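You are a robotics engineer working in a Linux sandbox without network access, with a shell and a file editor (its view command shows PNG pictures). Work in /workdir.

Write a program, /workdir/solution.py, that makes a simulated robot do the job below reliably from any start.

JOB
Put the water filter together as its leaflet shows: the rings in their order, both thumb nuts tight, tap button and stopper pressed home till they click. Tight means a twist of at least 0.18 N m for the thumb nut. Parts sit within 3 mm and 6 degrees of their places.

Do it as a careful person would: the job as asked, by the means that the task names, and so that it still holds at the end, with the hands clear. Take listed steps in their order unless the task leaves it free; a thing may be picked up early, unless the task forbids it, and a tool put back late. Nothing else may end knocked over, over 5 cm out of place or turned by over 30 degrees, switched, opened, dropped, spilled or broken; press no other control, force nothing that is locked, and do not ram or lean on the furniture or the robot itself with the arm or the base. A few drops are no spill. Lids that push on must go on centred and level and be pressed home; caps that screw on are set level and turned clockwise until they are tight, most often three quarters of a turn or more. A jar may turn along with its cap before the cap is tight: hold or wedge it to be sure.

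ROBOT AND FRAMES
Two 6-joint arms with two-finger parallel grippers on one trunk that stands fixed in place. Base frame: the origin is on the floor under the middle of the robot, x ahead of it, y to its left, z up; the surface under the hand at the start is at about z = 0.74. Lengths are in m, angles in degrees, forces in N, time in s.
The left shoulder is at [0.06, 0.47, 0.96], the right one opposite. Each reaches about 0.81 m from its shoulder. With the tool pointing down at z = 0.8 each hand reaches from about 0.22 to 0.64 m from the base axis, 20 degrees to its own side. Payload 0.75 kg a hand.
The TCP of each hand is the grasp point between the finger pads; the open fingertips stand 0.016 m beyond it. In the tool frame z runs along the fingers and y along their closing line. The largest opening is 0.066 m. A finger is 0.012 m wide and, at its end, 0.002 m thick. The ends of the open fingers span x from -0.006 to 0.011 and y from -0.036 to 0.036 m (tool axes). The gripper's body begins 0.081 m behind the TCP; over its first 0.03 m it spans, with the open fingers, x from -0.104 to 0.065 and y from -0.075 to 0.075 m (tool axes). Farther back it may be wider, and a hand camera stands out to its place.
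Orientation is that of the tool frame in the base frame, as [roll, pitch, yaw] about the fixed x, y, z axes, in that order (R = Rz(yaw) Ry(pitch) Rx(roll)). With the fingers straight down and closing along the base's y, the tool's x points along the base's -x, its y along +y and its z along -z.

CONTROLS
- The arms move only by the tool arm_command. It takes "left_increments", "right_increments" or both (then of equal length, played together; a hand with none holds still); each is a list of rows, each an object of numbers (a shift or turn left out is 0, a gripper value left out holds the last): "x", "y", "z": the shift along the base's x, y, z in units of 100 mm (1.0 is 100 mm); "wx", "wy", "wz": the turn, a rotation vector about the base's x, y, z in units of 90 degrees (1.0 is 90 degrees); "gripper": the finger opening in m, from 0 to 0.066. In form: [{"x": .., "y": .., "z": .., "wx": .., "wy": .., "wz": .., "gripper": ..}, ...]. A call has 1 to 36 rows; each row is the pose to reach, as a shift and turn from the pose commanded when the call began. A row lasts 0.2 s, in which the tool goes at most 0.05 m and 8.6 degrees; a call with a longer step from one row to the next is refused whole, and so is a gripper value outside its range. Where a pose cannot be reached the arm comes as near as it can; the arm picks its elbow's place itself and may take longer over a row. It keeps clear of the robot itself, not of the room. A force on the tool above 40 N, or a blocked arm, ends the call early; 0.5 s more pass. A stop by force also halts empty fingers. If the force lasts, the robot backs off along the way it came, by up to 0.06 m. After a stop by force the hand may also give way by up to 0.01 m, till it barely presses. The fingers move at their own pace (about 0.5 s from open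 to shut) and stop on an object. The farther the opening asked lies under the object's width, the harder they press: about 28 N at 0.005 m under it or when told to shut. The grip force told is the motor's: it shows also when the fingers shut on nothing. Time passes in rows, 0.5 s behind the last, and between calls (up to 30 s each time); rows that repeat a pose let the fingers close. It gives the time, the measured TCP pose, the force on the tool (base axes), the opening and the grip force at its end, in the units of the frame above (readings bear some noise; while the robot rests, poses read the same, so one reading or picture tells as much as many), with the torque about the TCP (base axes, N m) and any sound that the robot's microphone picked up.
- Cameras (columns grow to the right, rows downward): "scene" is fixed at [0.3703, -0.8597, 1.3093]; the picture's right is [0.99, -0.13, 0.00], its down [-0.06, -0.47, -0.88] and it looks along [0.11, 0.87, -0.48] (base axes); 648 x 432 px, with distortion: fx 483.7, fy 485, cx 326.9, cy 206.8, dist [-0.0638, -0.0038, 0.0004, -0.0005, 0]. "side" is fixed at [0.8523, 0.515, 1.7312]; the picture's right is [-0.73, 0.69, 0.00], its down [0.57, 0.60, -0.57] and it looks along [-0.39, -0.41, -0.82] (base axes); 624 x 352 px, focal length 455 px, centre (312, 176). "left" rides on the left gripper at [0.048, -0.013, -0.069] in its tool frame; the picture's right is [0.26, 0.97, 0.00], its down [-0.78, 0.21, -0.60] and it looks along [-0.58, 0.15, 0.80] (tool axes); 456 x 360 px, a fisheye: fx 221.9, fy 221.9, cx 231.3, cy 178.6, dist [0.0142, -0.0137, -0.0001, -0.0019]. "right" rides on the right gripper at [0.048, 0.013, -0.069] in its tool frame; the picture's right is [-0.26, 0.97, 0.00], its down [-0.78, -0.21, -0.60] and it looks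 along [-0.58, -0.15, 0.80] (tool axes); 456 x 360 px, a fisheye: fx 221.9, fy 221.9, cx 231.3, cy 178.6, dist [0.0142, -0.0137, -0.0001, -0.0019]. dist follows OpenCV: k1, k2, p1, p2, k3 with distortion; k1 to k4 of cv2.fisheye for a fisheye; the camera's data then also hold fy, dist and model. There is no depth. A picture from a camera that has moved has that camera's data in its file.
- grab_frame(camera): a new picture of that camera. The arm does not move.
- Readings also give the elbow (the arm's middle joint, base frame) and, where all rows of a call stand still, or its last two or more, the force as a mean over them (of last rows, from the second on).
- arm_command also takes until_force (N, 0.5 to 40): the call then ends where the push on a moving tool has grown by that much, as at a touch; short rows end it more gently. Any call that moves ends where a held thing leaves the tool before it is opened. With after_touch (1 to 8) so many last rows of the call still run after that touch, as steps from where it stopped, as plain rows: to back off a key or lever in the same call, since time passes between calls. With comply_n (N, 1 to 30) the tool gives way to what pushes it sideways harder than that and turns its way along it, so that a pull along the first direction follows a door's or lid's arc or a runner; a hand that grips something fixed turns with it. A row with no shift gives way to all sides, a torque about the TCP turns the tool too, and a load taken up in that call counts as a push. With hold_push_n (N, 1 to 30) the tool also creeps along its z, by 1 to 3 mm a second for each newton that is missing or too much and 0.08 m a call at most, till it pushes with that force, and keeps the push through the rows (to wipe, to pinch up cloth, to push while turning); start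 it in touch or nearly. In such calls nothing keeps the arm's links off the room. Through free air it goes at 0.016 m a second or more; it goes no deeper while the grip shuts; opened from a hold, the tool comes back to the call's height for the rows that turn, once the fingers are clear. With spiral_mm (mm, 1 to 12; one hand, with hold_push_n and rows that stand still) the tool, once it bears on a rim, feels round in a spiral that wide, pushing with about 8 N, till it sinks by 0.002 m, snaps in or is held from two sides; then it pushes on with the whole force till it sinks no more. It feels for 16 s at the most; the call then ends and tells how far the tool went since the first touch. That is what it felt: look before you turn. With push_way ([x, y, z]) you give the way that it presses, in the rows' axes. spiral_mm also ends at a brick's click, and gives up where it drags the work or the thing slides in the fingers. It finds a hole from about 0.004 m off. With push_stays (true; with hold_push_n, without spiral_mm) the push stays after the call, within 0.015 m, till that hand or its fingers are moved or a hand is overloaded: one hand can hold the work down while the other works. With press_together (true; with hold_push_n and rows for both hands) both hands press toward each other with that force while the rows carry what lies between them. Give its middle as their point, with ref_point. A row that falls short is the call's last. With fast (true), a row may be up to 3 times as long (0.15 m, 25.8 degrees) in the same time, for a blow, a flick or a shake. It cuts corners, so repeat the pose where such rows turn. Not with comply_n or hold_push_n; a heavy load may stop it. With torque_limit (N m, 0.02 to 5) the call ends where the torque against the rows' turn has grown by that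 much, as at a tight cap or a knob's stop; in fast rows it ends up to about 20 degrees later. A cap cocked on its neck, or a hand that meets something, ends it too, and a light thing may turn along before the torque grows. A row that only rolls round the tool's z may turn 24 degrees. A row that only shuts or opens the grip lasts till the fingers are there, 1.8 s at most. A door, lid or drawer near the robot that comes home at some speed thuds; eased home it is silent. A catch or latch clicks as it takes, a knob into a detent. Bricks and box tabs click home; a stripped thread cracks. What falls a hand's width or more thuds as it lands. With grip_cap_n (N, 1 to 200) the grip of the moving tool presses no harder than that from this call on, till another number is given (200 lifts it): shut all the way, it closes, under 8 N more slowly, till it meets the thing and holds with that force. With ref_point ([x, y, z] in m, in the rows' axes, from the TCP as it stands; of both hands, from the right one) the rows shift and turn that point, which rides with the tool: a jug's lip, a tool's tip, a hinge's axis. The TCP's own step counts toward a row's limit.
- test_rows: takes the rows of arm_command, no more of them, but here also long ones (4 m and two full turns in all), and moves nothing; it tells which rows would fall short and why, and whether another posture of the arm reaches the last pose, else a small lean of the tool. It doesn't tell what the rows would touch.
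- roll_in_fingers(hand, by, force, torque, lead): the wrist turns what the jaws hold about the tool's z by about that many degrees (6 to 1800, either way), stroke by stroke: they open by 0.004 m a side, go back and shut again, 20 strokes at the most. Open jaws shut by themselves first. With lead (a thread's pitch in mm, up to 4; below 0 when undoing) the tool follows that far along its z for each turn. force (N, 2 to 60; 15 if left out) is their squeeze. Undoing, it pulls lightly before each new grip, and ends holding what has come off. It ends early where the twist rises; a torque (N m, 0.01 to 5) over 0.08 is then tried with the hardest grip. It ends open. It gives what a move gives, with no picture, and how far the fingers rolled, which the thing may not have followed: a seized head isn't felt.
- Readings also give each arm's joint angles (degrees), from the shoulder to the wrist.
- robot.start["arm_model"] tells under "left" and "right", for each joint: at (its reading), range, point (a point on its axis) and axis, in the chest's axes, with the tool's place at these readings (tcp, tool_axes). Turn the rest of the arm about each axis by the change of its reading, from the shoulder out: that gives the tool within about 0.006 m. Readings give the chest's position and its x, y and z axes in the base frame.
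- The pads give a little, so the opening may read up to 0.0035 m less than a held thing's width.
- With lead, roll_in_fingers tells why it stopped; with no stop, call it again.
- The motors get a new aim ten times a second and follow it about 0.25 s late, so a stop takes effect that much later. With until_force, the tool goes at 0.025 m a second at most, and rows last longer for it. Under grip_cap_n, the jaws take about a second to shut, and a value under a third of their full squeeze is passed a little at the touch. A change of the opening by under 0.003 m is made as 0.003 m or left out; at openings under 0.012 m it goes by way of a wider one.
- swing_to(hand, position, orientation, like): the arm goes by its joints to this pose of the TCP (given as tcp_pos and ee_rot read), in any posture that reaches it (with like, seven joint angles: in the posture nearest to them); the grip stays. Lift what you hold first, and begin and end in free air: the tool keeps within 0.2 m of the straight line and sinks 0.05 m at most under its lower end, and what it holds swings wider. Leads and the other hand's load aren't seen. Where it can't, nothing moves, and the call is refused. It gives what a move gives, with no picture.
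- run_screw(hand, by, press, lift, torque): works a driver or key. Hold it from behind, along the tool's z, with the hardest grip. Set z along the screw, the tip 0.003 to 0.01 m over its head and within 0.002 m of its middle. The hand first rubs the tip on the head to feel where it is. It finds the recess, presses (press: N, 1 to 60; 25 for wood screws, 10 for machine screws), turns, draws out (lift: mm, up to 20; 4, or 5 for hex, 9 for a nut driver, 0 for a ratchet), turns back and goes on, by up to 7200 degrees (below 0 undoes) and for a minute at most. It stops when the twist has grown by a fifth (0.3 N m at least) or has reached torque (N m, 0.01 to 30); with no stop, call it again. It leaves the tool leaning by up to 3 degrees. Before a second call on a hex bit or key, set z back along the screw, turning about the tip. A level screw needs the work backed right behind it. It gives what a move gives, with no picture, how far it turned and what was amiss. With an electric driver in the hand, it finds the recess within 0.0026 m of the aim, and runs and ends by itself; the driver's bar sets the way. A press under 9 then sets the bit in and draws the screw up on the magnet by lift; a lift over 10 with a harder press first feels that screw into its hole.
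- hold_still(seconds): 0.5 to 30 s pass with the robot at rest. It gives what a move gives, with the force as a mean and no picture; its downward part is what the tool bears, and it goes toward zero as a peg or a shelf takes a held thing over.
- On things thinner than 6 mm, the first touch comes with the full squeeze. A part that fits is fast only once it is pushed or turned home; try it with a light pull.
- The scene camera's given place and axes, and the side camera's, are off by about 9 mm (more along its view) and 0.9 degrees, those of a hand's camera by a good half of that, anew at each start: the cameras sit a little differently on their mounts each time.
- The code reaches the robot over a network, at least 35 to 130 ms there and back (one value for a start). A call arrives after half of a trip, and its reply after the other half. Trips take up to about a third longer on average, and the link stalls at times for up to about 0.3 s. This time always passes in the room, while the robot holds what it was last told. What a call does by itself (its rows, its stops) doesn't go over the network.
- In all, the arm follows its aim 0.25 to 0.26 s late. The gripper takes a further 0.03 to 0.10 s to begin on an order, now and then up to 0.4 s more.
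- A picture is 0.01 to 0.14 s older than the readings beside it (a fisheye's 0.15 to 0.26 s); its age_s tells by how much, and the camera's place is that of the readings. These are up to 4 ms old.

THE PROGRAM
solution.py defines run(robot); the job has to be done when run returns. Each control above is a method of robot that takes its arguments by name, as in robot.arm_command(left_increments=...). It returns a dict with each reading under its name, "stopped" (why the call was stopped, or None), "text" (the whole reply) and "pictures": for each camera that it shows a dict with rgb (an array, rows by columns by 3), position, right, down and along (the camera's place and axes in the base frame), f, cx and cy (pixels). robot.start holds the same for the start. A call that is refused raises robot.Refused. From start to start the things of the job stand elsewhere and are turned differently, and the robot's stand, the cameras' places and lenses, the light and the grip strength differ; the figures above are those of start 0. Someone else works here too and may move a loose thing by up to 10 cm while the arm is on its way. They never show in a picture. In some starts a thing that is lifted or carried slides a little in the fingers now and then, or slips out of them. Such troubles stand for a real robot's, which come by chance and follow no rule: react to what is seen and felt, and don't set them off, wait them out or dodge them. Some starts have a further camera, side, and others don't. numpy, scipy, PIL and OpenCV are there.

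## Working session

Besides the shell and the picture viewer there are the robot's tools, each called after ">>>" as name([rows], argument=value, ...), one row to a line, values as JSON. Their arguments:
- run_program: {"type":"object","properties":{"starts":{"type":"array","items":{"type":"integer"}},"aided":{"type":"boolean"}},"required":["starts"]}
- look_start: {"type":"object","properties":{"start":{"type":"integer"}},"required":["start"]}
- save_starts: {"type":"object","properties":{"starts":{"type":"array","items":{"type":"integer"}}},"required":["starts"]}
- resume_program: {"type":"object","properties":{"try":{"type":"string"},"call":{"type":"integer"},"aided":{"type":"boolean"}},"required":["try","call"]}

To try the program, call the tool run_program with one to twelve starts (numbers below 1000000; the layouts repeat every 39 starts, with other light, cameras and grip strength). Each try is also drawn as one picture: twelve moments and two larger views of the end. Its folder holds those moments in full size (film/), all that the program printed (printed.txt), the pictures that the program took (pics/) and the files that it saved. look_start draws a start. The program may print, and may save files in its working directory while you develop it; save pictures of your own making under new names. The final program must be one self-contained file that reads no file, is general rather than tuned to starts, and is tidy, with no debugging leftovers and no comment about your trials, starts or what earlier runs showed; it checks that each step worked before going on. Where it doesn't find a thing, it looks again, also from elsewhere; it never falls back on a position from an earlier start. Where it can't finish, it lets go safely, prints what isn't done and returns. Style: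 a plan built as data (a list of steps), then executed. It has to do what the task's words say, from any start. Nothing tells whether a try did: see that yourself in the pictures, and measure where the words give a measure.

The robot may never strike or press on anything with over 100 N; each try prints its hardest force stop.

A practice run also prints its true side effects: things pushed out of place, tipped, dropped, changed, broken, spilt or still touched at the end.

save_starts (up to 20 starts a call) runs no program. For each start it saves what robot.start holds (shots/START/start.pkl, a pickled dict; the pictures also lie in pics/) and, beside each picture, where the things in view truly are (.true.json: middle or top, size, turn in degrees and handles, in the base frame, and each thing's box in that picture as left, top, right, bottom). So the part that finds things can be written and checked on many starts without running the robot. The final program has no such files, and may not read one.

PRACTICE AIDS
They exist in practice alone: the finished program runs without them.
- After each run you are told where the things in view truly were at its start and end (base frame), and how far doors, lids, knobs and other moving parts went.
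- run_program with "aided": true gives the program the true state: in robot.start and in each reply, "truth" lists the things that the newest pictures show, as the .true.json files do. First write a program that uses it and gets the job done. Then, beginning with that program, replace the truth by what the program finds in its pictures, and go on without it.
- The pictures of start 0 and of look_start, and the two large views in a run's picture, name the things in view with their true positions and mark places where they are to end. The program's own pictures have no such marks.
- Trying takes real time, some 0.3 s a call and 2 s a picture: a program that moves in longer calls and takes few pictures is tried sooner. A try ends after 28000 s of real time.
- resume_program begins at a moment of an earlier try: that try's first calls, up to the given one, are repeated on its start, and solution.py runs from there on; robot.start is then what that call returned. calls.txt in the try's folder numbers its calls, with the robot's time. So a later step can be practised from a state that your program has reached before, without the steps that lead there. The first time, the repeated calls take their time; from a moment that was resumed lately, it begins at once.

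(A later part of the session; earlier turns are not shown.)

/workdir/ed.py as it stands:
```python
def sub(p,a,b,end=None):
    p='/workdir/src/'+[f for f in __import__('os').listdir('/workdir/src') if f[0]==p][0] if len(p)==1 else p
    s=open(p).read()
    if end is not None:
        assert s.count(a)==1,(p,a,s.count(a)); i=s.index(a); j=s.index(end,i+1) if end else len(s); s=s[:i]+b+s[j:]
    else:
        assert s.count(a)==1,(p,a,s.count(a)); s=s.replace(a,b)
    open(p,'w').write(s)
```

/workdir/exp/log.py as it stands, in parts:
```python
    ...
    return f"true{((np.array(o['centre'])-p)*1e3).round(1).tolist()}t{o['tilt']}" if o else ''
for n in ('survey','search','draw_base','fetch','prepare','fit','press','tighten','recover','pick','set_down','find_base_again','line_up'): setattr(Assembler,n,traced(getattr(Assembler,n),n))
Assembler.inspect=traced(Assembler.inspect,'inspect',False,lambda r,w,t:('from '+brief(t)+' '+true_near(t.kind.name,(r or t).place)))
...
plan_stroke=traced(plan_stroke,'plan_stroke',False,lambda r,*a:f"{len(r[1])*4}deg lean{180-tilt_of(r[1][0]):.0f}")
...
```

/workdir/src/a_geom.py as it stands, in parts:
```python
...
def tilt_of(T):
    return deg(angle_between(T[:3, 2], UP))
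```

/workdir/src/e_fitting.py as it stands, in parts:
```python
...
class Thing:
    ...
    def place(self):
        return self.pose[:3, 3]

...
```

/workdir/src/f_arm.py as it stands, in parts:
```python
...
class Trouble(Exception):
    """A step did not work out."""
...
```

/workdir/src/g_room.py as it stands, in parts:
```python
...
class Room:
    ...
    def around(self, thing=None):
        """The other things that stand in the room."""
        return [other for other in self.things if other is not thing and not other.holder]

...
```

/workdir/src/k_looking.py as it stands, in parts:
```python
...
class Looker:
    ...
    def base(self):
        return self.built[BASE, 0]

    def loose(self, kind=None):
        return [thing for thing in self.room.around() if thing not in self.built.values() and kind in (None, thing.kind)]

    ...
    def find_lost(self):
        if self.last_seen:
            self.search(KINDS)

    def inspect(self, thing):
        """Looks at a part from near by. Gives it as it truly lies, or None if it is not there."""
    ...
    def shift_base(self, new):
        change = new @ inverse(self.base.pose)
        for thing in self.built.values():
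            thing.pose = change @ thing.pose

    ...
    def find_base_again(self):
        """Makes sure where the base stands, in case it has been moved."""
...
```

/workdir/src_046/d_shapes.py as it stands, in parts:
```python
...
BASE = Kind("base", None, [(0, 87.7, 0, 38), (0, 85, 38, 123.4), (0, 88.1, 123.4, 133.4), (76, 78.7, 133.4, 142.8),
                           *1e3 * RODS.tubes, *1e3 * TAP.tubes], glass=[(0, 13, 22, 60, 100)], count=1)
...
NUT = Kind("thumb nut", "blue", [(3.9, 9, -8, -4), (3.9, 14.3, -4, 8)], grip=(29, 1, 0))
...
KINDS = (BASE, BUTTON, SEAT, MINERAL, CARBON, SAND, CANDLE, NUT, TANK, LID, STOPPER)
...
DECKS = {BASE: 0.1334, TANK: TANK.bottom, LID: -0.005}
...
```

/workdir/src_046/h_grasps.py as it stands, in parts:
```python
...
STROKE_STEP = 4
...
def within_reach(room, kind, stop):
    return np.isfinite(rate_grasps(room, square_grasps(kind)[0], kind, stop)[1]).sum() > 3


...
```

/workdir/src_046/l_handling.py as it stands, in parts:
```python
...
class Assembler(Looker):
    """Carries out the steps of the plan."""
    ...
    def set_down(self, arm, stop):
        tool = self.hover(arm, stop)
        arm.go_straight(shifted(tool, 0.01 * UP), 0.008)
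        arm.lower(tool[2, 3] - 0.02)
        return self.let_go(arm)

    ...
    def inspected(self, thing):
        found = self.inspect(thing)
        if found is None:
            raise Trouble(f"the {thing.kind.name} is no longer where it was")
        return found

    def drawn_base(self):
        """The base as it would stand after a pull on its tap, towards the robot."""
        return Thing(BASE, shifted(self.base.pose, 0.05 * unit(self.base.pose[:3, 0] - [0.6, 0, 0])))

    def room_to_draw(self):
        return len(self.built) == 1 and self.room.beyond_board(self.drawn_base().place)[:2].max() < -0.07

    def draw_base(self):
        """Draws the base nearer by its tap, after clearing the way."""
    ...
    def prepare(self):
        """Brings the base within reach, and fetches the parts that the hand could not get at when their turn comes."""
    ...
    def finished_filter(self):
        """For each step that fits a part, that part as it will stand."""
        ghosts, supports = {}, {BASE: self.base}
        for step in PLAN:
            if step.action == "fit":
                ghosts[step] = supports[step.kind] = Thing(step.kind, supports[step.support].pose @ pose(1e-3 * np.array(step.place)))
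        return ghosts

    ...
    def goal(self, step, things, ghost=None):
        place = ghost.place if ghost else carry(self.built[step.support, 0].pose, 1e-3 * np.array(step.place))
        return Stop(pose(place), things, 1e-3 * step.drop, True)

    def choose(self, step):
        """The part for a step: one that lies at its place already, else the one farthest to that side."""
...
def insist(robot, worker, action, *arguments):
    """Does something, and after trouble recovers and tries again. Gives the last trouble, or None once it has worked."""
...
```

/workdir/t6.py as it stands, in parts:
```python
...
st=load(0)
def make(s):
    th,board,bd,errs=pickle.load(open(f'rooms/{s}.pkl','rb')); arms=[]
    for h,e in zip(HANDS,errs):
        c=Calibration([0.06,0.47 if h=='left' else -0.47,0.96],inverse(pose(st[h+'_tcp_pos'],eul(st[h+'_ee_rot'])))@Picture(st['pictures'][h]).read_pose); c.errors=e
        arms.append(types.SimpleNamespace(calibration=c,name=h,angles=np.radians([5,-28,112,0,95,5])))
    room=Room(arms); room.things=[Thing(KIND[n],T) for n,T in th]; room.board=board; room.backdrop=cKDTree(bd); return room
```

```bash
cd /workdir && python - <<'E'
from ed import sub
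sub('f','''    @property
    def holds(self):
        """Whether the fingers are still kept apart by the part that they took."""
        return self.opening > 0.7 * self.held.kind.width - 0.0028
''','''    def holds(self, kind):
        """Whether the shut fingers are kept apart as by a part of that kind; their pads give a little."""
        return self.opening > 0.7 * kind.width - 0.0028
''')
sub('l','''        if abs(arm.opening - kind.width + 0.001) > 0.3 * kind.width + 0.001:''','''        if not arm.holds(kind) or arm.opening > 1.3 * kind.width:''')
sub('l','''or arm.opening < 0.5 * thing.kind.width:''','''or not arm.holds(thing.kind):''')
sub('l','''if arm.held and arm.opening < 0.5 * arm.held.kind.width:''','''if arm.held and not arm.holds(arm.held.kind):''')
E
cat src/i_survey.py; cat src/e_fitting.py
```

```text
# ---------------------------------------------------------------- finding things

WORK_AREA = np.array([[0.16, -0.68], [0.78, 0.68]])
PART_HEIGHT = 0.759


def on_level(camera, rays, height):
    """Where rays (camera frame) meet a level plane, and how far away."""
    ways = np.einsum("...ij,...j->...i", camera[..., :3, :3], rays)
    distance = (camera[..., 2, 3] - height) / np.maximum(-ways[..., 2], 1e-3)
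    return camera[..., :2, 3] + distance[..., None] * ways[..., :2], distance


def colour_spots(view):
    """The colour and the ray of each patch that could be a small part."""
    camera, spots = view.camera(), []
    for number, colour in enumerate(TINTS):
        mask = (view.picture.likeness(colour) > 0.5).astype(np.uint8)
        for contour in cv2.findContours(mask, cv2.RETR_LIST, cv2.CHAIN_APPROX_NONE)[0]:
            if 20 < len(contour) < 200 and cv2.contourArea(contour, True) < -0.055 * len(contour) ** 2:
                rays = view.picture.rays(contour)
                ray = unit(rays.mean(0))
                place, distance = on_level(camera, ray, PART_HEIGHT)
                if (0.009 < norm(rays - ray, axis=1).mean() * distance < 0.034 and distance < 0.55
                        and np.all((place > WORK_AREA[0]) & (place < WORK_AREA[1])) and view.sees(rays, (), camera).all()):
                    spots.append((number, ray))
    return spots


def calibrate_roughly(views):
    """Finds the joint offsets at which the colour spots of different views fall together on the table."""
    arms = list({id(view.calibration): view.calibration for view in views}.values())
    spots = [(number, colour, ray) for number, view in enumerate(views) for colour, ray in colour_spots(view)]
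    number, colour, rays = (np.array(column) for column in zip(*spots))
    owner = np.array([arms.index(views[each].calibration) for each in number])
    angles = np.array([views[each].angles for each in number])
    first, second = np.nonzero((number[:, None] < number) & (colour[:, None] == colour))

    def scatter(offsets, width, pairs):
        places = np.zeros((len(rays), 2))
        for index, (arm, offset) in enumerate(zip(arms, offsets.reshape(-1, 6))):
            own = owner == index
            places[own] = on_level(arm.tool(angles[own] + offset * arm.spread[:6]) @ arm.mount(), rays[own], PART_HEIGHT)[0]
        gaps = ((places[first[pairs]] - places[second[pairs]]) ** 2).sum(1)
        return 0.25 * offsets @ offsets - np.exp(-0.5 * gaps / width ** 2).sum()

    offsets = np.zeros((len(arms), 6))
    for index in range(len(arms)):
        pairs = (owner[first] == index) & (owner[second] == index)
        trials = np.tile(offsets, (7 ** 3, 1, 1))
        trials[:, index, 3:] = 0.8 * (np.indices((7, 7, 7)).reshape(3, -1).T - 3)
        offsets = min(trials, key=lambda trial: scatter(trial.ravel(), 0.015, pairs))
    for width in (0.012, 0.006):
        offsets = minimize(scatter, offsets.ravel(), (width, slice(None)), tol=0.05).x
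    for arm, offset in zip(arms, offsets.reshape(-1, 6)):
        arm.errors[:6] += offset * arm.spread[:6]


class Overhead:
    """Many views laid over each other on level planes, as maps of the work area."""

    CELL = 0.002

    def __init__(self, views, others=()):
        self.views, self.masks = views, []
        self.cells = np.stack(np.meshgrid(*(np.arange(*span, self.CELL) for span in WORK_AREA.T), indexing="ij"), -1)
        for view in views:
            camera, picture = view.camera(), view.picture
            pixels = np.stack(np.meshgrid(np.arange(1.5, picture.width, 4), np.arange(1.5, picture.height, 4)), -1)
            rays = picture.rays(pixels)
            clear = view.sees(rays * on_level(camera, rays, PART_HEIGHT)[1][:, None].clip(0, 1), others, camera)
            self.masks.append(cv2.erode(clear.reshape(pixels.shape[:2]).astype(np.float32), None))

    def mean(self, height, measure):
        """The mean over the views of measure(picture, pixels) at a height, and how well each cell is seen."""
        points = np.dstack([self.cells, np.full(self.cells.shape[:2], height)]).astype(np.float32)
        total = weights = 0.0
        for view, mask in zip(self.views, self.masks):
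            camera = view.camera()
            local = (points - camera[:3, 3].astype(np.float32)) @ camera[:3, :3].astype(np.float32)
            pixels = view.picture.project(local)
            sharpness = (0.33 * max(camera[2, 3] - height, 0) / (local ** 2).sum(-1)) ** 2
            weight = view.picture.sample((pixels - 1.5) / 4, mask) * sharpness.clip(0, 2) * (sharpness > 0.04)
            total, weights = total + weight * measure(view.picture, pixels), weights + weight
        return total / (weights + 0.15), weights

    def at(self, layer, points):
        return map_coordinates(layer, np.moveaxis((points[..., :2] - WORK_AREA[0]) / self.CELL, -1, 0), order=1)

    def band(self, inner, outer):
        """A ring-shaped filter that sums to 1, and the direction of each of its cells as a complex number."""
        reach = int(outer / self.CELL) + 2
        offsets = self.CELL * np.arange(-reach, reach + 1)
        offsets = offsets[:, None] + 1j * offsets
        ring = (np.minimum(abs(offsets) - inner, outer - abs(offsets)) / self.CELL + 0.5).clip(0, 1)
        return ring / ring.sum(), np.exp(1j * np.angle(offsets))

    def edges(self, height):
        """Strength of the edges, with twice their direction as the phase."""
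        def measure(picture, pixels):
            down, right = np.gradient(picture.sample(pixels), axis=(0, 1))
            tensor = ((down + 1j * right) ** 2).mean(-1)
            return tensor / (abs(tensor) + 6.0 ** 2)
        return self.mean(height, measure)[0]

    def circles(self, edges, radius, slack):
        """For each cell, how well the edges follow a circle round it."""
        ring, direction = self.band(radius - slack, radius + slack)
        return fftconvolve(edges, ring / direction ** 2, "same").real

    def patches(self, colour, height, radius):
        """For each cell, how much of a colour there is in a disc round it, wide areas of that colour left out."""
        likeness = self.mean(height, lambda picture, pixels: picture.sample(pixels, picture.likeness(colour)))[0]
        likeness = cv2.morphologyEx(likeness, cv2.MORPH_TOPHAT, (self.band(-1, 0.036)[0] > 0).astype(np.uint8))
        return fftconvolve(likeness, self.band(-1, 0.8 * radius)[0], "same")

    def peaks(self, score, least, apart=0.025):
        """The places of the score's peaks, the highest first."""
        top = (score == cv2.dilate(score, np.ones((2 * int(apart / self.CELL / 1.4) + 1,) * 2))) & (score > least)
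        return self.cells[top][np.argsort(-score[top])]


def find_board(overhead):
    """The board's pose: the rectangle of its size that stands out brightest from the table."""
    shade = overhead.mean(BOARD, lambda picture, pixels: np.log(picture.sample(pixels)[..., 1:].sum(-1) + 40))[0]
    slopes = np.dstack(np.gradient(shade)).reshape(-1, 2).clip(-0.1, 0.1)
    fits = []
    for heading in np.radians(np.arange(-20, 20.1, 0.25)):
        axes = turn(heading * UP)[:, :2].T
        middle, score = np.array([0, 0, (BOARD + TABLE) / 2]), 0.0
        for axis, half in zip(axes, BOARD_SIZE):
            along = overhead.cells.reshape(-1, 2) @ axis[:2] / overhead.CELL + 500
            rise = np.convolve(np.bincount(along.round().astype(int), slopes @ axis[:2], 1000), [1, 2, 1], "same")
            span = round(2 * half / overhead.CELL)
            both = np.sqrt(rise[:-span].clip(0) * -rise[span:].clip(max=0))
            middle, score = middle + axis * ((both.argmax() - 500) * overhead.CELL + half), score + both.max()
        fits.append((score, pose(middle, turn(heading * UP))))
    return max(fits, key=lambda fit: fit[0])[1]


def find_backdrop(room, views):
    """The wide pale areas behind the board, such as the leaflet, as a tree of places."""
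    overhead = Overhead(views, [thing for thing in room.things if thing.kind.radius > 0.025])
    pale = overhead.mean(TABLE + 0.004, lambda picture, pixels: picture.sample(pixels, picture.likeness("white")))[0] > 0.3
    pale &= room.beyond_board(np.dstack([overhead.cells, pale]))[..., :2].max(-1) > 0.01
    for thing in room.things:
        pale &= norm(overhead.cells - thing.place[:2], axis=-1) > thing.kind.radius * (1 + 0.5 * (thing.kind is TANK))
    pale = cv2.morphologyEx(pale.astype(np.uint8), cv2.MORPH_OPEN, np.ones((14, 14))) > 0
    return cKDTree(np.vstack([overhead.cells[pale & (overhead.cells[..., 0] > BACK_OF_TABLE)], WORK_AREA[1]]))


def best_views(views, point, others, count):
    """The views that show a point from nearest by."""
    rated = []
    for view in views:
        local = carry(inverse(view.camera()), point + CORNERS)
        rated.append(view.sees(local, others, view.camera()).mean() ** 2 / norm(local[0]))
    return [views[index] for index in np.argsort(rated)[::-1][:count] if rated[index] > 0]


def find_base(views, overhead):
    """The base by its top rim, set so that its rods fall on dark spots and its tap on the side that shows one."""
    place = overhead.peaks(overhead.circles(overhead.edges(BOARD + 0.135), 0.087, 0.003), 0)[0]
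    poses = np.array([spun(heading) for heading in np.radians(np.arange(180))])
    poses = np.vstack([shifted(poses, [*place + 0.001 * (np.array(step) - 8), BOARD]) for step in np.ndindex(17, 17)])
    dark = sum(overhead.mean(BOARD + height, lambda picture, pixels: 255 - picture.sample(pixels)[..., 2])[0]
               for height in (0.15, 0.18, 0.21))
    dark = cv2.morphologyEx(dark, cv2.MORPH_TOPHAT, np.ones((9, 9)))
    best = poses[overhead.at(dark, carry(poses, RODS.tubes[:, [4, 5, 2]])).prod(1).argmax()]
    bases = [Thing(BASE, best @ spun(heading), STANDING) for heading in (0, math.pi)]
    for base in bases:
        adjust(views, [base], (2, 2))
    return max(bases, key=lambda base: agreement(views, Thing(TAP, base.pose), [base]))


def recognise(room, views, kinds, place, thorough=True, guess=None):
    """The part that fits best at a place, lying flat or in any other way, and its score. A guess comes with close views."""
    views = views if guess else best_views(views, np.r_[place[:2], PART_HEIGHT], room.things, 6)
    others = [other for other in room.things if norm(other.place[:2] - place[:2]) < other.kind.extent + 0.15]
    inset = -room.beyond_board(np.r_[place[:2], BOARD])[:2].max()

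    def fitted(thing, reaches):
        return refit(views, thing, others, reaches) - room.misfit(thing), thing

    def best(trials):
        rough = sorted((fitted(thing, (10, 6, 3) if guess else (5, 3)) for thing in trials), key=lambda fit: -fit[0])
        return max((fitted(thing, (3, 2, 2)) for _, thing in rough[:4]), key=lambda fit: fit[0])

    def named(score, thing):
        return score, replace(thing, kind=ring_kind(views, thing, others)) if thing.kind in RINGS and score > 0.4 else thing

    flat = best([Thing(kind, lying(kind, place, axis, room.level_at(place)), FLAT if thorough or inset > 0.008 else LOOSE)
                 for kind in kinds for axis in (UP, -UP)[:2 - kind.two_faced]])
    if not thorough or flat[0] > 0.68 and not -0.03 < inset < 0.004 and not guess:
        return named(*flat)
    other = best([Thing(kind, lying(kind, place, slanted(tilt, heading), room.level_at(place, 0.01)), LOOSE)
                  for kind in ([flat[1].kind] if flat[0] > 0.68 else kinds) for tilt in (25, 52, 90, 130, 160)[:5 - 2 * kind.two_faced]
                  for heading in HEADINGS[::1 + (tilt > 135)]] + [replace(guess, spread=LOOSE) for guess in [guess] if guess])
    score, thing = other if other[0] > flat[0] + 0.03 and 5 < tilt_of(other[1].pose) < 175 or other[0] > flat[0] + 0.15 else flat
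    if thing.kind.two_faced and thing.axis[2] < 0:
        thing.pose = nudged(thing.pose, [0, 0, 0, math.pi, 0, 0])
    return named(score, thing)


def find_large(room, views):
    """Adds the base, the tank and the lid to the room, where they are not known yet."""
    overhead = Overhead(views, [thing for thing in room.things if thing.kind is BASE])
    if room.lacks(BASE):
        room.things.append(find_base(views, overhead))
    for kind, rim in ((TANK, TANK.top), (LID, -0.005)):
        if room.lacks(kind):
            score = overhead.circles(overhead.edges(BOARD - 0.002 + rim - kind.bottom), kind.radius - 0.001, 0.004)
            for place in [place for place in overhead.peaks(score, 0.15) if room.gap_at(place) > 0.03][:1]:
                thing = Thing(kind, lying(kind, place, UP, BOARD - 0.002), LOOSE)
                if refit(views, thing, room.things) > 0.35:
                    room.things.append(thing)


def likely_places(room, views):
    """Places where unknown small parts may lie, the likeliest first, each with the colour seen there."""
    overhead = Overhead(views, [thing for thing in room.things if thing.kind in (BASE, LID)])
    low, high = overhead.edges(BOARD + 0.015), overhead.edges(BOARD + 0.059)
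    patches = np.array([overhead.patches(colour, PART_HEIGHT, 0.016) for colour in TINTS])
    coloured = patches.max(0) + 0.7 * (overhead.circles(low, 0.02, 0.002) + overhead.circles(low, 0.0055, 0.0015))
    white = overhead.patches("white", BOARD + 0.027, 0.026) + maximum_filter(
        overhead.circles(high, 0.0266, 0.002) + overhead.circles(high, 0.004, 0.002), 3)
    return ([(place, TINTS[np.argmax([overhead.at(layer, place[None]) for layer in patches])]) for place in overhead.peaks(coloured, 0.3)]
            + [(place, "white") for place in overhead.peaks(white, 0.4)])


def find_small(room, views, thorough=True):
    """Adds the small parts that the views show and that are not known yet. Gives the places that stay in doubt."""
    doubtful, doubts = [], Counter()
    for place, colour in likely_places(room, views):
        kinds = [kind for kind in KINDS if kind.colour == colour and room.lacks(kind)]
        if thorough and not kinds and colour != "white":
            kinds = [kind for kind in RINGS if room.lacks(kind)][:1]
        if kinds and place[0] > FRONT_OF_TABLE and room.gap_at(place) > 0.004 and doubts[colour] < 4:
            score, thing = recognise(room, views, kinds, place, thorough)
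            if score > (0.5 if thorough else 0.4) and room.lacks(thing.kind):
                room.things.append(thing)
            elif room.beyond_board(thing.place).max() < 0.15:
                doubtful.append((score, thing))
                doubts[colour] += 1
    return [thing for _, thing in sorted(doubtful, key=lambda fit: -fit[0]) if room.lacks(thing.kind)]


def take_stock(room, views):
    """Calibrates the arms on the views of a survey, and finds the board and the things."""
    calibrations = [arm.calibration for arm in room.arms]
    calibrate_roughly(views)
    for thorough in (False, True):
        room.things, room.board = [], find_board(Overhead(views))
        find_large(room, views)
        doubtful = find_small(room, views, thorough)
        marks = [thing for thing in room.things if thorough or thing.kind not in (BASE, CANDLE)]
        adjust(views, marks, (2, 2, 2) if thorough else (4, 3, 3, 2, 2), room.things, True, calibrations)
    room.backdrop = find_backdrop(room, views)
    return doubtful


def hidden_places(room, views):
    """The places on and round the board that the views show worst."""
    overhead = Overhead(views, room.around())
    seen = overhead.mean(PART_HEIGHT, lambda picture, pixels: 1)[1]
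    cells = np.dstack([overhead.cells, seen])
    open_ground = np.all(room.beyond_board(cells)[..., :2] < 0.07, axis=-1) & (cells[..., 0] > FRONT_OF_TABLE)
    for thing in room.around():
        open_ground &= norm(overhead.cells - thing.place[:2], axis=-1) > thing.kind.radius + 0.012
    return overhead.peaks(fftconvolve(open_ground / (1 + seen), overhead.band(-1, 0.03)[0], "same"), 0.15, 0.12)


# ---------------------------------------------------------------- fitting shapes to pictures

FLAT = np.array([0.02, 0.02, 1e-4, 2e-4, 2e-4, 1e-4])
STANDING = np.array([0.02, 0.02, 1e-4, 1e-4, 1e-4, 0.1])
LOOSE = np.array([0.02, 0.02, 0.02, 0.3, 0.3, 1e-4])
NEARLY = np.array([0.003, 0.003, 0.0015, 0.03, 0.03, 1e-4])
UPRIGHT = np.array([0.003, 0.003, 0.003, 0.01, 0.01, 1e-4])
GRIPPED = np.array([0.004, 1e-4, 0.004, 1e-4, 1e-4, 1e-4])
PIVOTED = np.array([0.004, 1e-4, 0.004, 1e-4, 0.15, 1e-4])
TWISTED = np.array([0.004, 2e-4, 0.004, 0.06, 0.15, 1e-4])


@dataclass(eq=False)
class Thing:
    """A part, with its pose in the room (in the tool frame while held) and how sure that is, in its own axes."""
    kind: Kind
    pose: np.ndarray
    spread: np.ndarray = field(default_factory=FLAT.copy)
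    holder: Calibration = None
    stretch: tuple = (1.0, 1.0, 1.0)
    doubted: bool = False

    @property
    def place(self):
        return self.pose[:3, 3]

    @property
    def axis(self):
        return self.pose[:3, 2]

    def stiffness(self):
        """Inverse covariance of the pose's error. The spread of a held thing is that at the pinch."""
        at = adjoint(pose(-carry(inverse(self.pose), PINCH))) if self.holder else np.eye(6)
        return at.T @ np.diag(self.spread ** -2.0) @ at


@dataclass(eq=False)
class View:
    """A picture, where it was taken from, and the error found in that."""
    picture: Picture
    calibration: Calibration
    angles: np.ndarray
    opening: float
    error: np.ndarray = field(default_factory=lambda: np.zeros(6))
    known: tuple = (None, None)

    def camera(self):
        state = self.error.tobytes() + self.calibration.errors.tobytes()
        if self.known[0] != state:
            self.known = state, nudged(self.calibration.tool(self.angles) @ self.calibration.mount(), self.error)
        return self.known[1]

    def stiffness(self):
        """Inverse covariance of the camera's error: mostly play in the arm's joints."""
        play = self.calibration.camera_slopes(self.angles)[:, :6] * np.repeat([6e-4, 0.0012], 3)
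        return np.linalg.inv(np.diag(np.repeat([2e-4, 5e-4], 3) ** 2) + play @ play.T)

    def locate(self, thing, camera):
        """The thing's pose in the camera's frame."""
        return inverse(thing.holder.mount() if thing.holder else camera) @ thing.pose

    def sees(self, points, others, camera):
        """Which points (camera frame) lie in the picture, clear of the fingers and of other things."""
        seen = self.picture.contains(self.picture.project(points))
        if seen.any():
            mount = self.calibration.mount()
            seen &= ~behind_fingers(mount[:3, 3], carry(mount, points), self.opening)
        ways = points / norm(points, axis=1, keepdims=True)
        for other in others if seen.any() else ():
            if other.holder in (None, self.calibration):
                T = self.locate(other, camera)
                if (norm(T[:3, 3]) ** 2 - (ways @ T[:3, 3]) ** 2).min() < other.kind.extent ** 2:
                    seen &= other.kind.depth(inverse(T)[:3, 3], carry(inverse(T), points)) < 5e-4
        return seen


@dataclass
class Edges:
    """Points on a thing's edges as one view should show them."""
    pixels: np.ndarray
    normals: np.ndarray
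    slopes: np.ndarray
    share: np.ndarray
    outline: np.ndarray
    points: np.ndarray


def expected_edges(view, thing, others=()):
    camera, picture = view.camera(), view.picture
    T = view.locate(thing, camera)
    if thing.holder not in (None, view.calibration) or angle_between(T[:3, 3], UP) > 1.1 + thing.kind.extent / norm(T[:3, 3]):
        return None
    eye = inverse(T)[:3, 3] / thing.stretch
    T[:3, :3] *= thing.stretch
    rows = thing.kind.edges(eye)
    if len(rows):
        rows = rows[view.sees(carry(T, rows[:, :3]), [other for other in others if other is not thing], camera)]
    if len(rows) < 6:
        return None
    points, outward = rows[:, :3], rows[:, 6:9]
    seen = carry(T, points)
    slopes = picture.slopes(seen) @ T[:3, :3]
    tangents = np.einsum("nij,nj->ni", slopes, rows[:, 3:6])
    stretch = norm(tangents, axis=1) + 1e-9
    normals = tangents[:, ::-1] * [1, -1] / stretch[:, None]
    normals *= np.where(np.einsum("ni,nij,nj->n", normals, slopes, outward) < 0, -1, 1)[:, None]
    push = np.einsum("ni,nij->nj", normals, slopes)
    return Edges(picture.project(seen), normals, np.hstack([push, np.cross(points, push)]),
                 (stretch * rows[:, 9] / 4).clip(max=1), thing.kind.depth(eye, points + 3e-4 * outward, 1.0) < 1e-5, points)


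def contrast(change):
    """Strength of a change in colour; hue counts for more than brightness."""
    grey = change.mean(-1)
    return np.sqrt(0.5 * grey ** 2 + 1.5 * ((change - grey[..., None]) ** 2).sum(-1))


def nearest_edges(picture, edges, reach, colour=None):
    """Offset to the likeliest edge across each expected point, and how much it counts."""
    along = np.arange(-reach - 1, reach + 1.01, 0.5)
    line = edges.pixels[:, None] + edges.normals[:, None] * along[:, None]
    sideways = (edges.normals[:, ::-1] * [1, -1])[:, None]
    profile = sum(picture.sample(line + step * sideways) for step in (-1, 0, 1)) / 3
    strength, along = contrast(profile[:, 2:] - profile[:, :-2]), along[1:-1]
    before, peak, after = strength[:, :-2], strength[:, 1:-1], strength[:, 2:]
    merit = np.sqrt(peak) * np.exp(-0.5 * (along[1:-1] / reach) ** 2) * ((peak >= before) & (peak > after))
    if colour not in (None, "white"):
        inside, outside = (picture.sample(line[:, 2:-2] + step * edges.normals[:, None], picture.likeness(colour))
                           for step in (-2, 2))
        merit *= np.where(edges.outline[:, None], 0.3 + (inside - outside).clip(0), 0.3 + inside)
    best = np.arange(len(merit)), merit.argmax(1)
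    before, peak, after = before[best], peak[best], after[best]
    offset = along[1:-1][best[1]] + 0.25 * ((before - after) / (before - 2 * peak + after - 1e-9)).clip(-2, 2)
    return offset, ((peak - 2.5) / 8).clip(0, 1) * (merit[best] > 0) * edges.share


def adjust(views, things, reaches=(5, 3, 2, 2), others=(), cameras=False, calibrations=()):
    """Moves things, and if asked the cameras and calibrations, till the things' edges lie on those in the pictures."""
    free_views = list(views) if cameras else []
    blocks = [*things, *free_views, *calibrations]
    ends = np.cumsum([18 if isinstance(block, Calibration) else 6 for block in blocks])
    slots = {id(block): np.arange(start, end) for block, start, end in zip(blocks, np.r_[0, ends], ends)}
    expected = [thing.pose for thing in things]
    prior = block_diag(*[block.stiffness() for block in [*things, *free_views]], *[np.diag(arm.spread ** -2.0) for arm in calibrations])
    for reach in reaches:
        pull = prior @ np.concatenate([difference(thing.pose, start) for thing, start in zip(things, expected)]
                                      + [-view.error for view in free_views]
                                      + [arm.expected - arm.errors for arm in calibrations])
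        terms = []
        for view in views:
            camera = view.camera()
            moves, index = (np.eye(6), slots[id(view)]) if cameras else (np.zeros((6, 0)), np.arange(0))
            if view.calibration in calibrations:
                moves = np.hstack([moves, view.calibration.camera_slopes(view.angles)])
                index = np.r_[index, slots[id(view.calibration)]]
            for thing in things:
                edges = expected_edges(view, thing, dict.fromkeys([*things, *others]))
                if edges:
                    seen_from = 0 * moves if thing.holder else -adjoint(inverse(view.locate(thing, camera))) @ moves
                    terms.append((np.r_[slots[id(thing)], index], edges.slopes @ np.hstack([np.eye(6), seen_from]),
                                  edges.outline, *nearest_edges(view.picture, edges, reach, thing.kind.colour)))
        step = np.zeros(ends[-1])
        for scale in (reach, reach / 2, max(reach / 4, 0.6)):
            H, b = prior.copy(), pull.copy()
            for index, J, outline, offset, weight in terms:
                weight = weight / (1 + ((offset - J @ step[index]) / scale) ** 2)
                # An outline may look a little too wide or narrow all round, through blur and glare.
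                widen = weight * outline
                weighted = J.T * weight - np.outer(J.T @ widen, widen) / (widen.sum() + 0.25 ** -2)
                H[np.ix_(index, index)] += weighted @ J
                b[index] += weighted @ offset
            step = np.linalg.solve(H, b)
        for thing in things:
            thing.pose = nudged(thing.pose, step[slots[id(thing)]])
        for view in free_views:
            view.error = view.error + step[slots[id(view)]]
        for arm in calibrations:
            arm.errors = arm.errors + step[slots[id(arm)]]


def agreement(views, thing, others=()):
    """The share of a thing's expected edges that the views show."""
    found, total = 0.0, 4.0
    for view in views:
        edges = expected_edges(view, thing, others)
        if edges:
            tolerance = max(1.0, 7e-4 * np.median(norm(edges.slopes[:, :3], axis=1)))
            offset, weight = nearest_edges(view.picture, edges, round(2 * tolerance), thing.kind.colour)
            found, total = found + weight @ np.exp(-(offset / tolerance) ** 2), total + edges.share.sum()
    return found / total / thing.kind.clearness


def refit(views, thing, others=(), reaches=(8, 5, 3, 2, 2)):
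    """Fits a thing from where it is thought to be. Tells how well it then agrees with the views."""
    adjust(views, [thing], reaches, others)
    return agreement(views, thing, others)


def ring_kind(views, ring, others):
    """Tells the rings apart by the colour of their faces: dark and dull, more yellow than red, or more red than yellow."""
    spokes = np.array([slanted(90, heading) for heading in np.radians(np.arange(0, 360, 15))])
    normals = np.vstack([0 * spokes + UP, 0 * spokes - UP, spokes])
    points = np.vstack([0.013 * spokes + ring.kind.top * UP, 0.013 * spokes + ring.kind.bottom * UP, ring.kind.radius * spokes])
    colours = [np.zeros((0, 3))]
    for view in views:
        T = view.locate(ring, view.camera())
        seen = (normals @ unit(inverse(T)[:3, 3]) > 0.3) & view.sees(carry(T, points), others, view.camera())
        colours.append(view.picture.sample(view.picture.project(carry(T, points))[None])[0][seen])
    r, g, b = np.vstack(colours).T
    if len(r) < 12:
        return ring.kind
    redness = np.mean(0.7 * (r - g) - (g - b))
    return CARBON if np.median(2 * r - b) + 2 * abs(redness) < 220 else SAND if redness < -14 else MINERAL
```

```bash
cd /workdir && python - <<'E'
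from ed import sub
sub('l','''        found = self.inspect(thing)
        if found is None:
            raise Trouble(f"the {thing.kind.name} is no longer where it was")
        return found
''','''        count, found = len(self.room.things), self.inspect(thing)
        if found is None or len(self.room.things) < count:
            raise Trouble(f"the {thing.kind.name} or a thing next to it is no longer where it was")
        return found
''')
sub('l','''                self.set_down(move.arm, move.stop)
                return True
''','''                self.set_down(move.arm, move.stop)
                if thing.kind in DECKS:
                    self.inspected(thing)
                return True
''')
sub('l','''    def prepare(self):''','''    def base_in_reach(self):
        """Whether the hands can fit every part where the base stands, and turn the nuts in long strokes."""
        things = [self.base]
        for step, ghost in self.finished_filter().items():
            if (not within_reach(self.room, step.kind, self.goal(step, things, ghost))
                    or step.kind is NUT and len(plan_stroke(self.room, ghost, things)[1]) * STROKE_STEP < 100):
                return False
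            things.append(ghost)
        return True

    def draw_base_near(self):
        while self.room_to_draw() and not self.base_in_reach():
            self.draw_base()

    def fetch_early(self):
        """Fetches the parts that the hand could not get at when their turn comes."""
''','''        for kind in KINDS[1:]:''')
sub('l','''            part = self.inspect(part if part in self.loose(step.kind) else self.choose(step))
''','''            part = self.inspect(part if part in self.loose(step.kind) else self.choose(step))
            self.find_lost()
''')
sub('l','''        arm, tools = plan_stroke(self.room, nut)
''','''        arm, tools = plan_stroke(self.room, nut, self.room.around(nut))
        if arm is None:
            raise Trouble("there is no room to turn the thumb nut")
''')
sub('l','''                worker.find_base_again()
            action''','''                worker.find_base_again()
                worker.find_lost()
            action''')
sub('l','''        insist(robot, worker, worker.prepare)
''','''        for preparation in (worker.draw_base_near, worker.fetch_early):
            insist(robot, worker, preparation)
''')
sub('h','''def plan_stroke(room, nut):''','''def plan_stroke(room, nut, things):''')
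sub('h','''    best, most = None, 0.0
    upright''','''    best, most = (None, []), 0.0
    upright''')
sub('h','range(-60, 66, 6)','range(-60, 78, 6)')
sub('h','things=room.around(nut)) > 0.002','things=things) > 0.002')
sub('h','(end - first >= 10 and merit > most','(end - first >= 8 and merit > most')
sub('h','''    if best is None:
        raise Trouble("there is no room to turn the thumb nut")
    return best


# ---------------------------------------------------------------- choosing viewpoints''','''    return best


# ---------------------------------------------------------------- choosing viewpoints''')
E
sed -i "s/'fetch','prepare','fit'/'fetch','draw_base_near','fetch_early','fit'/; s/f\"{len(r\[1\])\*4}deg lean{180-tilt_of(r\[1\]\[0\]):.0f}\")/f\"{len(r[1])*4}deg lean{180-tilt_of(r[1][0]) if len(r[1]) else 0:.0f}\")/" exp/log.py; grep -n "prepare" *.py exp/log.py | grep -v "^solution\|^sol_"; cat t6.py t9.py t3.py par.sh; cat dev.py; ls rooms | head -50; cat summ.py
```

```text
q12.py:4:    R=Run(d); c=[s['call'] for s in R.snaps if s['name']=='prepare']; T=R.set(c[0]); bad=d.endswith('046_start233')
q2.py:7:    c=[s['call'] for s in R.snaps if s['name']=='prepare']
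q9.py:15:                old=min(same,key=lambda x:norm(x[1]-c)); st=[s for s in snaps if s['call']<=i and s['name'] in('survey','prepare','fit','press','tighten')][-1]
summ.py:7:        m=re.match(r'(survey|prepare|fit|press|tighten) \[(\d+) (\d+)s\] ?(.*)',l)
u3.py:4:R=Run('runs/'+run); first=[s for s in R.snaps if s['name']=='prepare'][0]['call']
u4.py:3:R=Run('runs/'+run); first=[s for s in R.snaps if s['name']=='prepare'][0]['call']
u6.py:4:    R=Run('runs/'+run); first=[s for s in R.snaps if s['name']=='prepare'][0]['call']
z1.py:8:            st=[s for s in S if s['call']<=i and s['name'] in('fit','press','tighten','prepare')][-1]
from dev import *
import types
st=load(0)
def make(s):
    th,board,bd,errs=pickle.load(open(f'rooms/{s}.pkl','rb')); arms=[]
    for h,e in zip(HANDS,errs):
        c=Calibration([0.06,0.47 if h=='left' else -0.47,0.96],inverse(pose(st[h+'_tcp_pos'],eul(st[h+'_ee_rot'])))@Picture(st['pictures'][h]).read_pose); c.errors=e
        arms.append(types.SimpleNamespace(calibration=c,name=h,angles=np.radians([5,-28,112,0,95,5])))
    room=Room(arms); room.things=[Thing(KIND[n],T) for n,T in th]; room.board=board; room.backdrop=cKDTree(bd); return room
from t6 import *
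old={}
for f in sorted(glob.glob('src_043/*.py')): exec(open(f).read(),old)
for s in sys.argv[1:]:
    room=make(s); out=[]
    oroom=old['Room'](room.arms); oroom.board,oroom.backdrop,oroom.things=room.board,room.backdrop,room.things
    def both(kind,stop):
        G,gc=square_grasps(kind); G,gc=G[::2],gc[::2]
        return [(f(r,G,kind,stop)[1]+gc).min() for f,r in ((old['rate_grasps'],oroom),(rate_grasps,room))]
    for t in room.things[1:]:
        c=both(t.kind,Stop(t.pose,room.around(t)))
        if c[1]>c[0]+0.7 or c[1]>5: out.append(f'{t.kind.name[:7]}{t.place[:2].round(2)} {c[0]:.1f}>{c[1]:.1f}')
    base=room.things[0]; sup={BASE:base}; built=[base]
    for step in PLAN:
        if step.action=='fit':
            g=sup[step.kind]=Thing(step.kind,sup[step.support].pose@pose(1e-3*np.array(step.place)))
            if step.kind not in (MINERAL,CARBON):
                c=both(g.kind,Stop(pose(g.place),built,1e-3*step.drop,True))
                if c[1]>c[0]+0.7 or c[1]>5: out.append(f'G:{g.kind.name[:7]} {c[0]:.1f}>{c[1]:.1f}')
            built=built+[g]
    room.things=oroom.things=[base]+[Thing(CANDLE,base.pose@pose([0,y,0.1734])) for y in (0.039,-0.039)]
    for y in (0.039,-0.039):
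        nut=Thing(NUT,pose(carry(base.pose,[0,y,0.219])))
        for f,r in ((old['plan_stroke'],oroom),(plan_stroke,room)):
            a,T=f(r,nut); out.append(f'{a.name[0]}{len(T)*4}/{180-tilt_of(T[0]):.0f}')
    print(s,' | '.join(out),flush=True)
from dev import *
import dev, types
for s in sys.argv[1:]:
    V,cals,log=survey_views(glob.glob(f'runs/03[0-3]_start{s}')[0]); t0=time.time(); T=truth(int(s)%39); room=Room([types.SimpleNamespace(calibration=c) for c in cals.values()])
    def dbg(col,p,sc,t):
        o=min(T,key=lambda o:norm(np.array(o['centre'][:2])-p)); d=norm(np.array(o['centre'][:2])-p)
        open(f'/tmp/seeds{s}','a').write(f"{s} {col} {p} true {o['name'][:8] if d<0.025 else '-'} {o['tilt'] if d<0.025 else ''} : {t.kind.name[:4]} {sc:.2f} t{tilt_of(t.pose):.0f}\n")
    dev.DEBUG=dbg; open(f'/tmp/seeds{s}','w')
    D=take_stock(room,V)
    print(s,judge(room,V,T),'board',difference(room.things[0].pose@spun(math.pi),room.board)[[0,1,5]]*[1e3,1e3,57.3],[(t.kind.name,t.place) for t in D],f'{time.time()-t0:.0f}s',flush=True)
#!/bin/bash
# usage: par.sh script.py args...   (splits args over two processes)
export OMP_NUM_THREADS=1 OPENBLAS_NUM_THREADS=1; S=$1; shift; A=(); B=(); i=0
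for x in "$@"; do if [ $((i%2)) = 0 ]; then A+=($x); else B+=($x); fi; i=$((i+1)); done
python $S "${A[@]}" > /tmp/o1 2>&1 & python $S "${B[@]}" > /tmp/o2 2>&1; wait; cat /tmp/o1 /tmp/o2
import sys,glob
for _f in sorted(glob.glob('/workdir/src/*.py')): exec(compile(open(_f).read(),_f,'exec'))
from lib_dev import *
np.set_printoptions(precision=2,suppress=True,linewidth=200)
def eul(e): return Rotation.from_euler('xyz',e,degrees=True).as_matrix()
def dots(a,uvs,k=2,col=(0,255,0),r=12):
    for u in uvs: cv2.circle(a,tuple(np.rint(((u+.5)*k-.5)*16).astype(int)),r,col,-1,cv2.LINE_AA,4)
    return a
from scipy.optimize import least_squares
KIND={k.name:k for k in KINDS}; KIND['filter base']=BASE
def true_thing(o):
    k=KIND[o['name']]; c=np.array(o['centre'])
    if k is BASE:
        y=rad(o['yaw']); return Thing(k,pose([c[0]-0.0195*math.sin(y),c[1]+0.0195*math.cos(y),BOARD],turn([0,0,y-math.pi/2])),np.array([1e-3,1e-3,1e-5,1e-5,1e-5,0.01]))
    if o['tilt']==0:
        z=min((TABLE,BOARD),key=lambda z:abs(z-o['foot_top_z'][0])); c[2]=z-k.bottom if abs(z-o['foot_top_z'][0])<0.002 else c[2]
        return Thing(k,pose(c),np.array([3e-4,3e-4,1e-4,1e-4,1e-4,1e-4]))
def log_views(run,cals=None):
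    log=pickle.load(open(run+'/log.pkl','rb')); st=log[0][2]; out=[]; last=st
    cals=cals or {h:Calibration([0.06,0.47 if h=='left' else -0.47,0.96],inverse(pose(st[h+'_tcp_pos'],eul(st[h+'_ee_rot'])))@Picture(st['pictures'][h]).read_pose) for h in HANDS}
    for i,(name,k,r) in enumerate(log):
        if 'left_tcp_pos' in r: last=r
        if name=='grab_frame' and k['camera'] in HANDS:
            h=k['camera']; v=View(Picture(r['pictures'][h]),cals[h],cals[h].read_angles(pose(last[h+'_tcp_pos'],eul(last[h+'_ee_rot']))),last[h+'_opening']); v.i=i; v.h=h; v.truth=r.get('truth'); out.append(v)
    return out,cals,log
def overlay(v,things,k=2,others=(),gam=1):
    a=up((255*(v.picture.rgb/255.)**gam).astype(np.uint8),k)
    for t in things:
        e=expected_edges(v,t,list(things)+list(others))
        if e: dots(a,e.pixels[e.outline],k,r=10+2*k); dots(a,e.pixels[~e.outline],k,(255,0,255),r=10+2*k)
    return a
import time
def survey_views(run):
    V,cals,log=log_views(run)
    for h,c in cals.items():
        vs=[v for v in V if v.h==h]; M=mount_from_fingers([v.picture for v in vs],c.read_mount,vs[0].opening)
        c.expected[12:]=c.errors[12:]=difference(c.read_mount,M)
    return V,cals,log
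def ortho(V,z,f,cell=0.002):
    xs=np.arange(0.78,0.16,-cell); ys=np.arange(0.68,-0.68,-cell); G=np.stack([*np.meshgrid(xs,ys,indexing='ij'),np.full((len(xs),len(ys)),z)],-1); S=0;W=1e-6
    for v in V:
        C=v.camera(); P=carry(inverse(C),G.reshape(-1,3)); d=norm(P,axis=1); ok=d<0.6; ok[ok]=v.sees(P[ok],[],C); w=(ok*((C[2,3]-z)/d**2)**2).reshape(G.shape[:2])[...,None]
        S=S+w*v.picture.sample(v.picture.project(P).reshape(*G.shape[:2],2),f(v.picture)).reshape(*G.shape[:2],-1); W=W+w
    return S/W
def cached(s,run='030'):
    V,cals,log=survey_views(glob.glob(f'runs/{run}_start{s}')[0]); calibrate_roughly(V); return V,cals,log
def heat(m,top): a=(m[::-1,::-1]/top*255).clip(0,255).astype(np.uint8); return np.dstack([a]*3)
def err(t,T):
    c=[np.array(o['centre']) for o in T if o['name']==t.kind.name]
    return min(((t.place-x)*1e3 for x in c),key=norm) if c else np.zeros(3)
def judge(room,V,T):
    tr=lambda t,G=np.eye(4): min([o for o in T if o['name']==t.kind.name],key=lambda o:norm(carry(G,t.place)-o['centre']),default=None)
    P=[(t.place,tr(t)['centre']) for t in room.things if tr(t) and tr(t)['tilt']==0 and norm(err(t,T))<20 and t.kind is not TANK]; A,B=np.array(P)[:,0],np.array(P)[:,1]
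    R=Rotation.align_vectors(B-B.mean(0),A-A.mean(0))[0].as_matrix(); G=pose(B.mean(0)-R@A.mean(0),R); out=[]; worst=0
    for t in room.things:
        o=tr(t,G); a=agreement(best_views(V,t.place,[x for x in room.things if x is not t],6),t,room.things)
        if t.kind is BASE:
            b=[true_thing(o) for o in T if o['name']=='filter base'][0]; d=difference(b.pose,G@t.pose)*np.r_[[1e3]*3,[57.3]*3]; out.insert(0,f'base {d[[0,1,2,5]].round(1)}'+' BAD'*int(abs(d[5])>1.5))
        elif o is None: out.append(f'btn{t.place.round(2)} {tilt_of(t.pose):.0f} a{a:.2f}')
        else:
            e=norm(carry(G,t.place)-o['centre'])*1e3; ti=tilt_of(t.pose); dt=min(abs(ti-o['tilt']),abs(180-ti-o['tilt']) if t.kind.two_faced else 999); worst=max(worst,e)
            if e>2.5 or dt>5 or a<0.55: out.append(f"{t.kind.name[:6]} e{e:.1f} tilt {ti:.0f}/{o['tilt']} a{a:.2f}")
    out+=[f'LACKS {k.name}' for k in KINDS if room.lacks(k)]
    return f'G{np.degrees(turn_vector(R)).round(1)}{((B-A).mean(0)*1e3).round(1)} worst {worst:.1f} | '+' | '.join(out)

View.tool=lambda v:v.camera()@inverse(v.calibration.mount())
class Run:
    def __init__(s,run):
        s.log=pickle.load(open(run+'/log.pkl','rb')); s.snaps=pickle.load(open(run+'/snaps.pkl','rb')); st=s.log[0][2]
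        s.cals={h:Calibration([0.06,0.47 if h=='left' else -0.47,0.96],inverse(pose(st[h+'_tcp_pos'],eul(st[h+'_ee_rot'])))@Picture(st['pictures'][h]).read_pose) for h in HANDS}
        s.set(len(s.log))
    def snap(s,call): return [x for x in s.snaps if x['call']<=call][-1]
    def set(s,call):
        x=s.snap(call)
        for h,e in zip(HANDS,x['errors']): s.cals[h].errors=e.copy(); s.cals[h].expected[12:]=e[12:]
        s.things=[Thing(KIND[k],p.copy(),holder=None if h is None else s.cals[HANDS[h]]) for k,p,h,b in x['things']]; s.built=[t for t,y in zip(s.things,x['things']) if y[3]]; s.board=x['board']; return s.things
    def view(s,i):
        n,k,r=s.log[i]; h=k['camera']; last=[x[2] for x in s.log[:i] if 'left_tcp_pos' in x[2]][-1]; p=dict(r['pictures'][h]); p['rgb']=cv2.imdecode(p['rgb'],1)
        v=View(Picture(p),s.cals[h],s.cals[h].read_angles(pose(last[h+'_tcp_pos'],eul(last[h+'_ee_rot']))),last[h+'_opening']); v.i=i; v.h=h; v.truth=r.get('truth'); return v
    def grabs(s,a=0,b=10**9): return [i for i,x in enumerate(s.log) if x[0]=='grab_frame' and a<=i<b]
1.pkl
10.pkl
11.pkl
12.pkl
13.pkl
17.pkl
2.pkl
20.pkl
22.pkl
23.pkl
24.pkl
25.pkl
26.pkl
28.pkl
29.pkl
30.pkl
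31.pkl
32.pkl
35.pkl
37.pkl
5.pkl
6.pkl
7.pkl
9.pkl
import sys,glob,re
for d in sorted(sum((glob.glob(f'runs/{a}*') for a in sys.argv[1:]),[])):
    try: L=open(d+'/out.txt').read().split('\n')
    except: continue
    out=[]; cur=None; xx={}
    for l in L:
        m=re.match(r'(survey|prepare|fit|press|tighten) \[(\d+) (\d+)s\] ?(.*)',l)
        if m:
            w=m[4].split(); name=m[1] if not w else m[1][0]+':'+w[2][:4].replace('tap','btn')+('-' if w[-1]=='-39' else '')
            if w and w[2]=='tank': name='f:lid'
            if not cur or cur['n']!=name: cur=dict(n=name,c=int(m[2]),ev=[]); out.append(cur)
        elif cur:
            s=l.strip(); ev=cur['ev']
            if s.startswith('XX'): ev.append('X('+' '.join(s.split()[3:]).replace('the ','')[:38]+')')
            elif s.startswith('line_up'): ev.append('L')
            elif s.startswith('=see_in_hand') and ev and ev[-1][0]=='L' and l.startswith('    '): ev[-1]+='.'
            elif s.startswith('set_down'): ev.append('S')
            elif s.startswith('fetch'): ev.append('F')
            elif s.startswith('draw_base'): ev.append('D')
            elif s.startswith('find_base_again'): ev.append('B')
            elif s.startswith('=inspect  from'): ev.append('?')
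            elif s.startswith('=stroke'): ev.append('s') if not(ev and ev[-1][0]=='s') else ev.__setitem__(-1,'s%d'%(int(ev[-1][1:] or 1)+1))
            elif s.startswith('!!') and 'torque' in s: ev.append('T')
            elif s.startswith('!!') and 'snap' not in s: ev.append('!('+' '.join(s.split()[2:]).replace('None','').replace('stopped in row','')[:50]+')')
    print(d[5:],' | '.join(f"{o['n']}@{o['c']} "+' '.join(o['ev'][:14]) for o in out if o['ev'] not in ([],['L.'],['L..'],['L...'])),'|| last',out[-1]['n'] if out else '',L[-2][:60])
```

```bash
cd /workdir && sed -i 's/(survey|prepare|fit|press|tighten)/(survey|prepare|draw_base_near|fetch_early|fit|press|tighten)/' summ.py && cat > t10.py <<'E'
from t6 import *
for s in sys.argv[1:]:
    room=make(s); out=[]; t0=time.time()
    w=Assembler.__new__(Assembler); w.room=room; w.arms=room.arms; w.built={(BASE,0):room.things[0]}; w.last_seen=[]
    for n in range(4):
        g=w.finished_filter(); things=[w.base]; st=[]
        for step,ghost in g.items():
            if step.kind is NUT:
                a,T=plan_stroke(room,ghost,things); st.append(f'{a.name[0]}{len(T)*4}/{180-tilt_of(T[0]):.0f}' if a else 'none')
            things.append(ghost)
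        ok=w.base_in_reach(); rd=w.room_to_draw()
        out.append(f"{w.base.place[:2].round(3)} {st} ok={ok} room={rd}")
        if ok or not rd: break
        w.shift_base(w.drawn_base().pose)
    print(s,' > '.join(out),f'{time.time()-t0:.0f}s',flush=True)
E
./par.sh t10.py $(ls rooms | sed 's/.pkl//' | sort -n)
```

```text
1 [ 0.52 -0.02] ['r120/30', 'l104/42'] ok=True room=True 7s
5 [ 0.58 -0.03] ['r108/48', 'l72/48'] ok=False room=True > [ 0.53 -0.03] ['r124/36', 'l104/48'] ok=True room=True 9s
7 [0.59 0.01] ['r72/48', 'l92/48'] ok=False room=True > [0.54 0.01] ['r108/48', 'l112/42'] ok=True room=True 8s
10 [0.45 0.06] ['l136/30', 'l240/0'] ok=True room=True 9s
12 [ 0.48 -0.  ] ['r132/30', 'l124/30'] ok=True room=True 8s
17 [ 0.48 -0.04] ['r140/18', 'l116/42'] ok=True room=True 8s
22 [ 0.61 -0.02] ['r36/54', 'r88/48'] ok=False room=True > [ 0.58 -0.06] ['r76/48', 'r116/42'] ok=False room=True > [ 0.56 -0.11] ['r104/42', 'r140/24'] ok=True room=True 7s
24 [ 0.51 -0.04] ['r128/24', 'l104/42'] ok=True room=True 7s
26 [ 0.48 -0.07] ['r192/6', 'r124/30'] ok=True room=True 8s
29 [ 0.48 -0.03] ['r144/24', 'l120/36'] ok=True room=True 8s
31 [ 0.55 -0.03] ['r112/42', 'l96/48'] ok=False room=True > [ 0.5  -0.03] ['r132/30', 'l112/42'] ok=True room=True 13s
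35 [ 0.43 -0.  ] ['r160/18', 'l160/18'] ok=True room=True 10s
2 [0.52 0.04] ['r104/42', 'l124/30'] ok=True room=True 6s
6 [ 0.48 -0.1 ] ['r240/0', 'r140/24'] ok=True room=True 8s
9 [0.56 0.05] ['l84/48', 'l116/42'] ok=False room=True > [0.51 0.05] ['l104/42', 'l140/30'] ok=True room=True 11s
11 [0.52 0.  ] ['r116/42', 'l112/36'] ok=True room=True 6s
13 [ 0.44 -0.02] ['r164/12', 'l144/30'] ok=True room=True 9s
20 [ 0.54 -0.04] ['r120/36', 'r92/48'] ok=False room=True > [ 0.49 -0.04] ['r140/24', 'r112/42'] ok=True room=True 11s
23 [0.48 0.06] ['l128/36', 'l168/12'] ok=True room=True 8s
25 [ 0.5  -0.04] ['r128/24', 'r108/42'] ok=True room=True 7s
28 [ 0.47 -0.05] ['r168/6', 'r124/36'] ok=True room=True 8s
30 [0.55 0.01] ['r104/48', 'l108/48'] ok=True room=True 5s
32 [0.51 0.06] ['l116/42', 'l140/24'] ok=True room=True 7s
37 [ 0.48 -0.11] ['r240/0', 'r144/24'] ok=True room=True 8s
```

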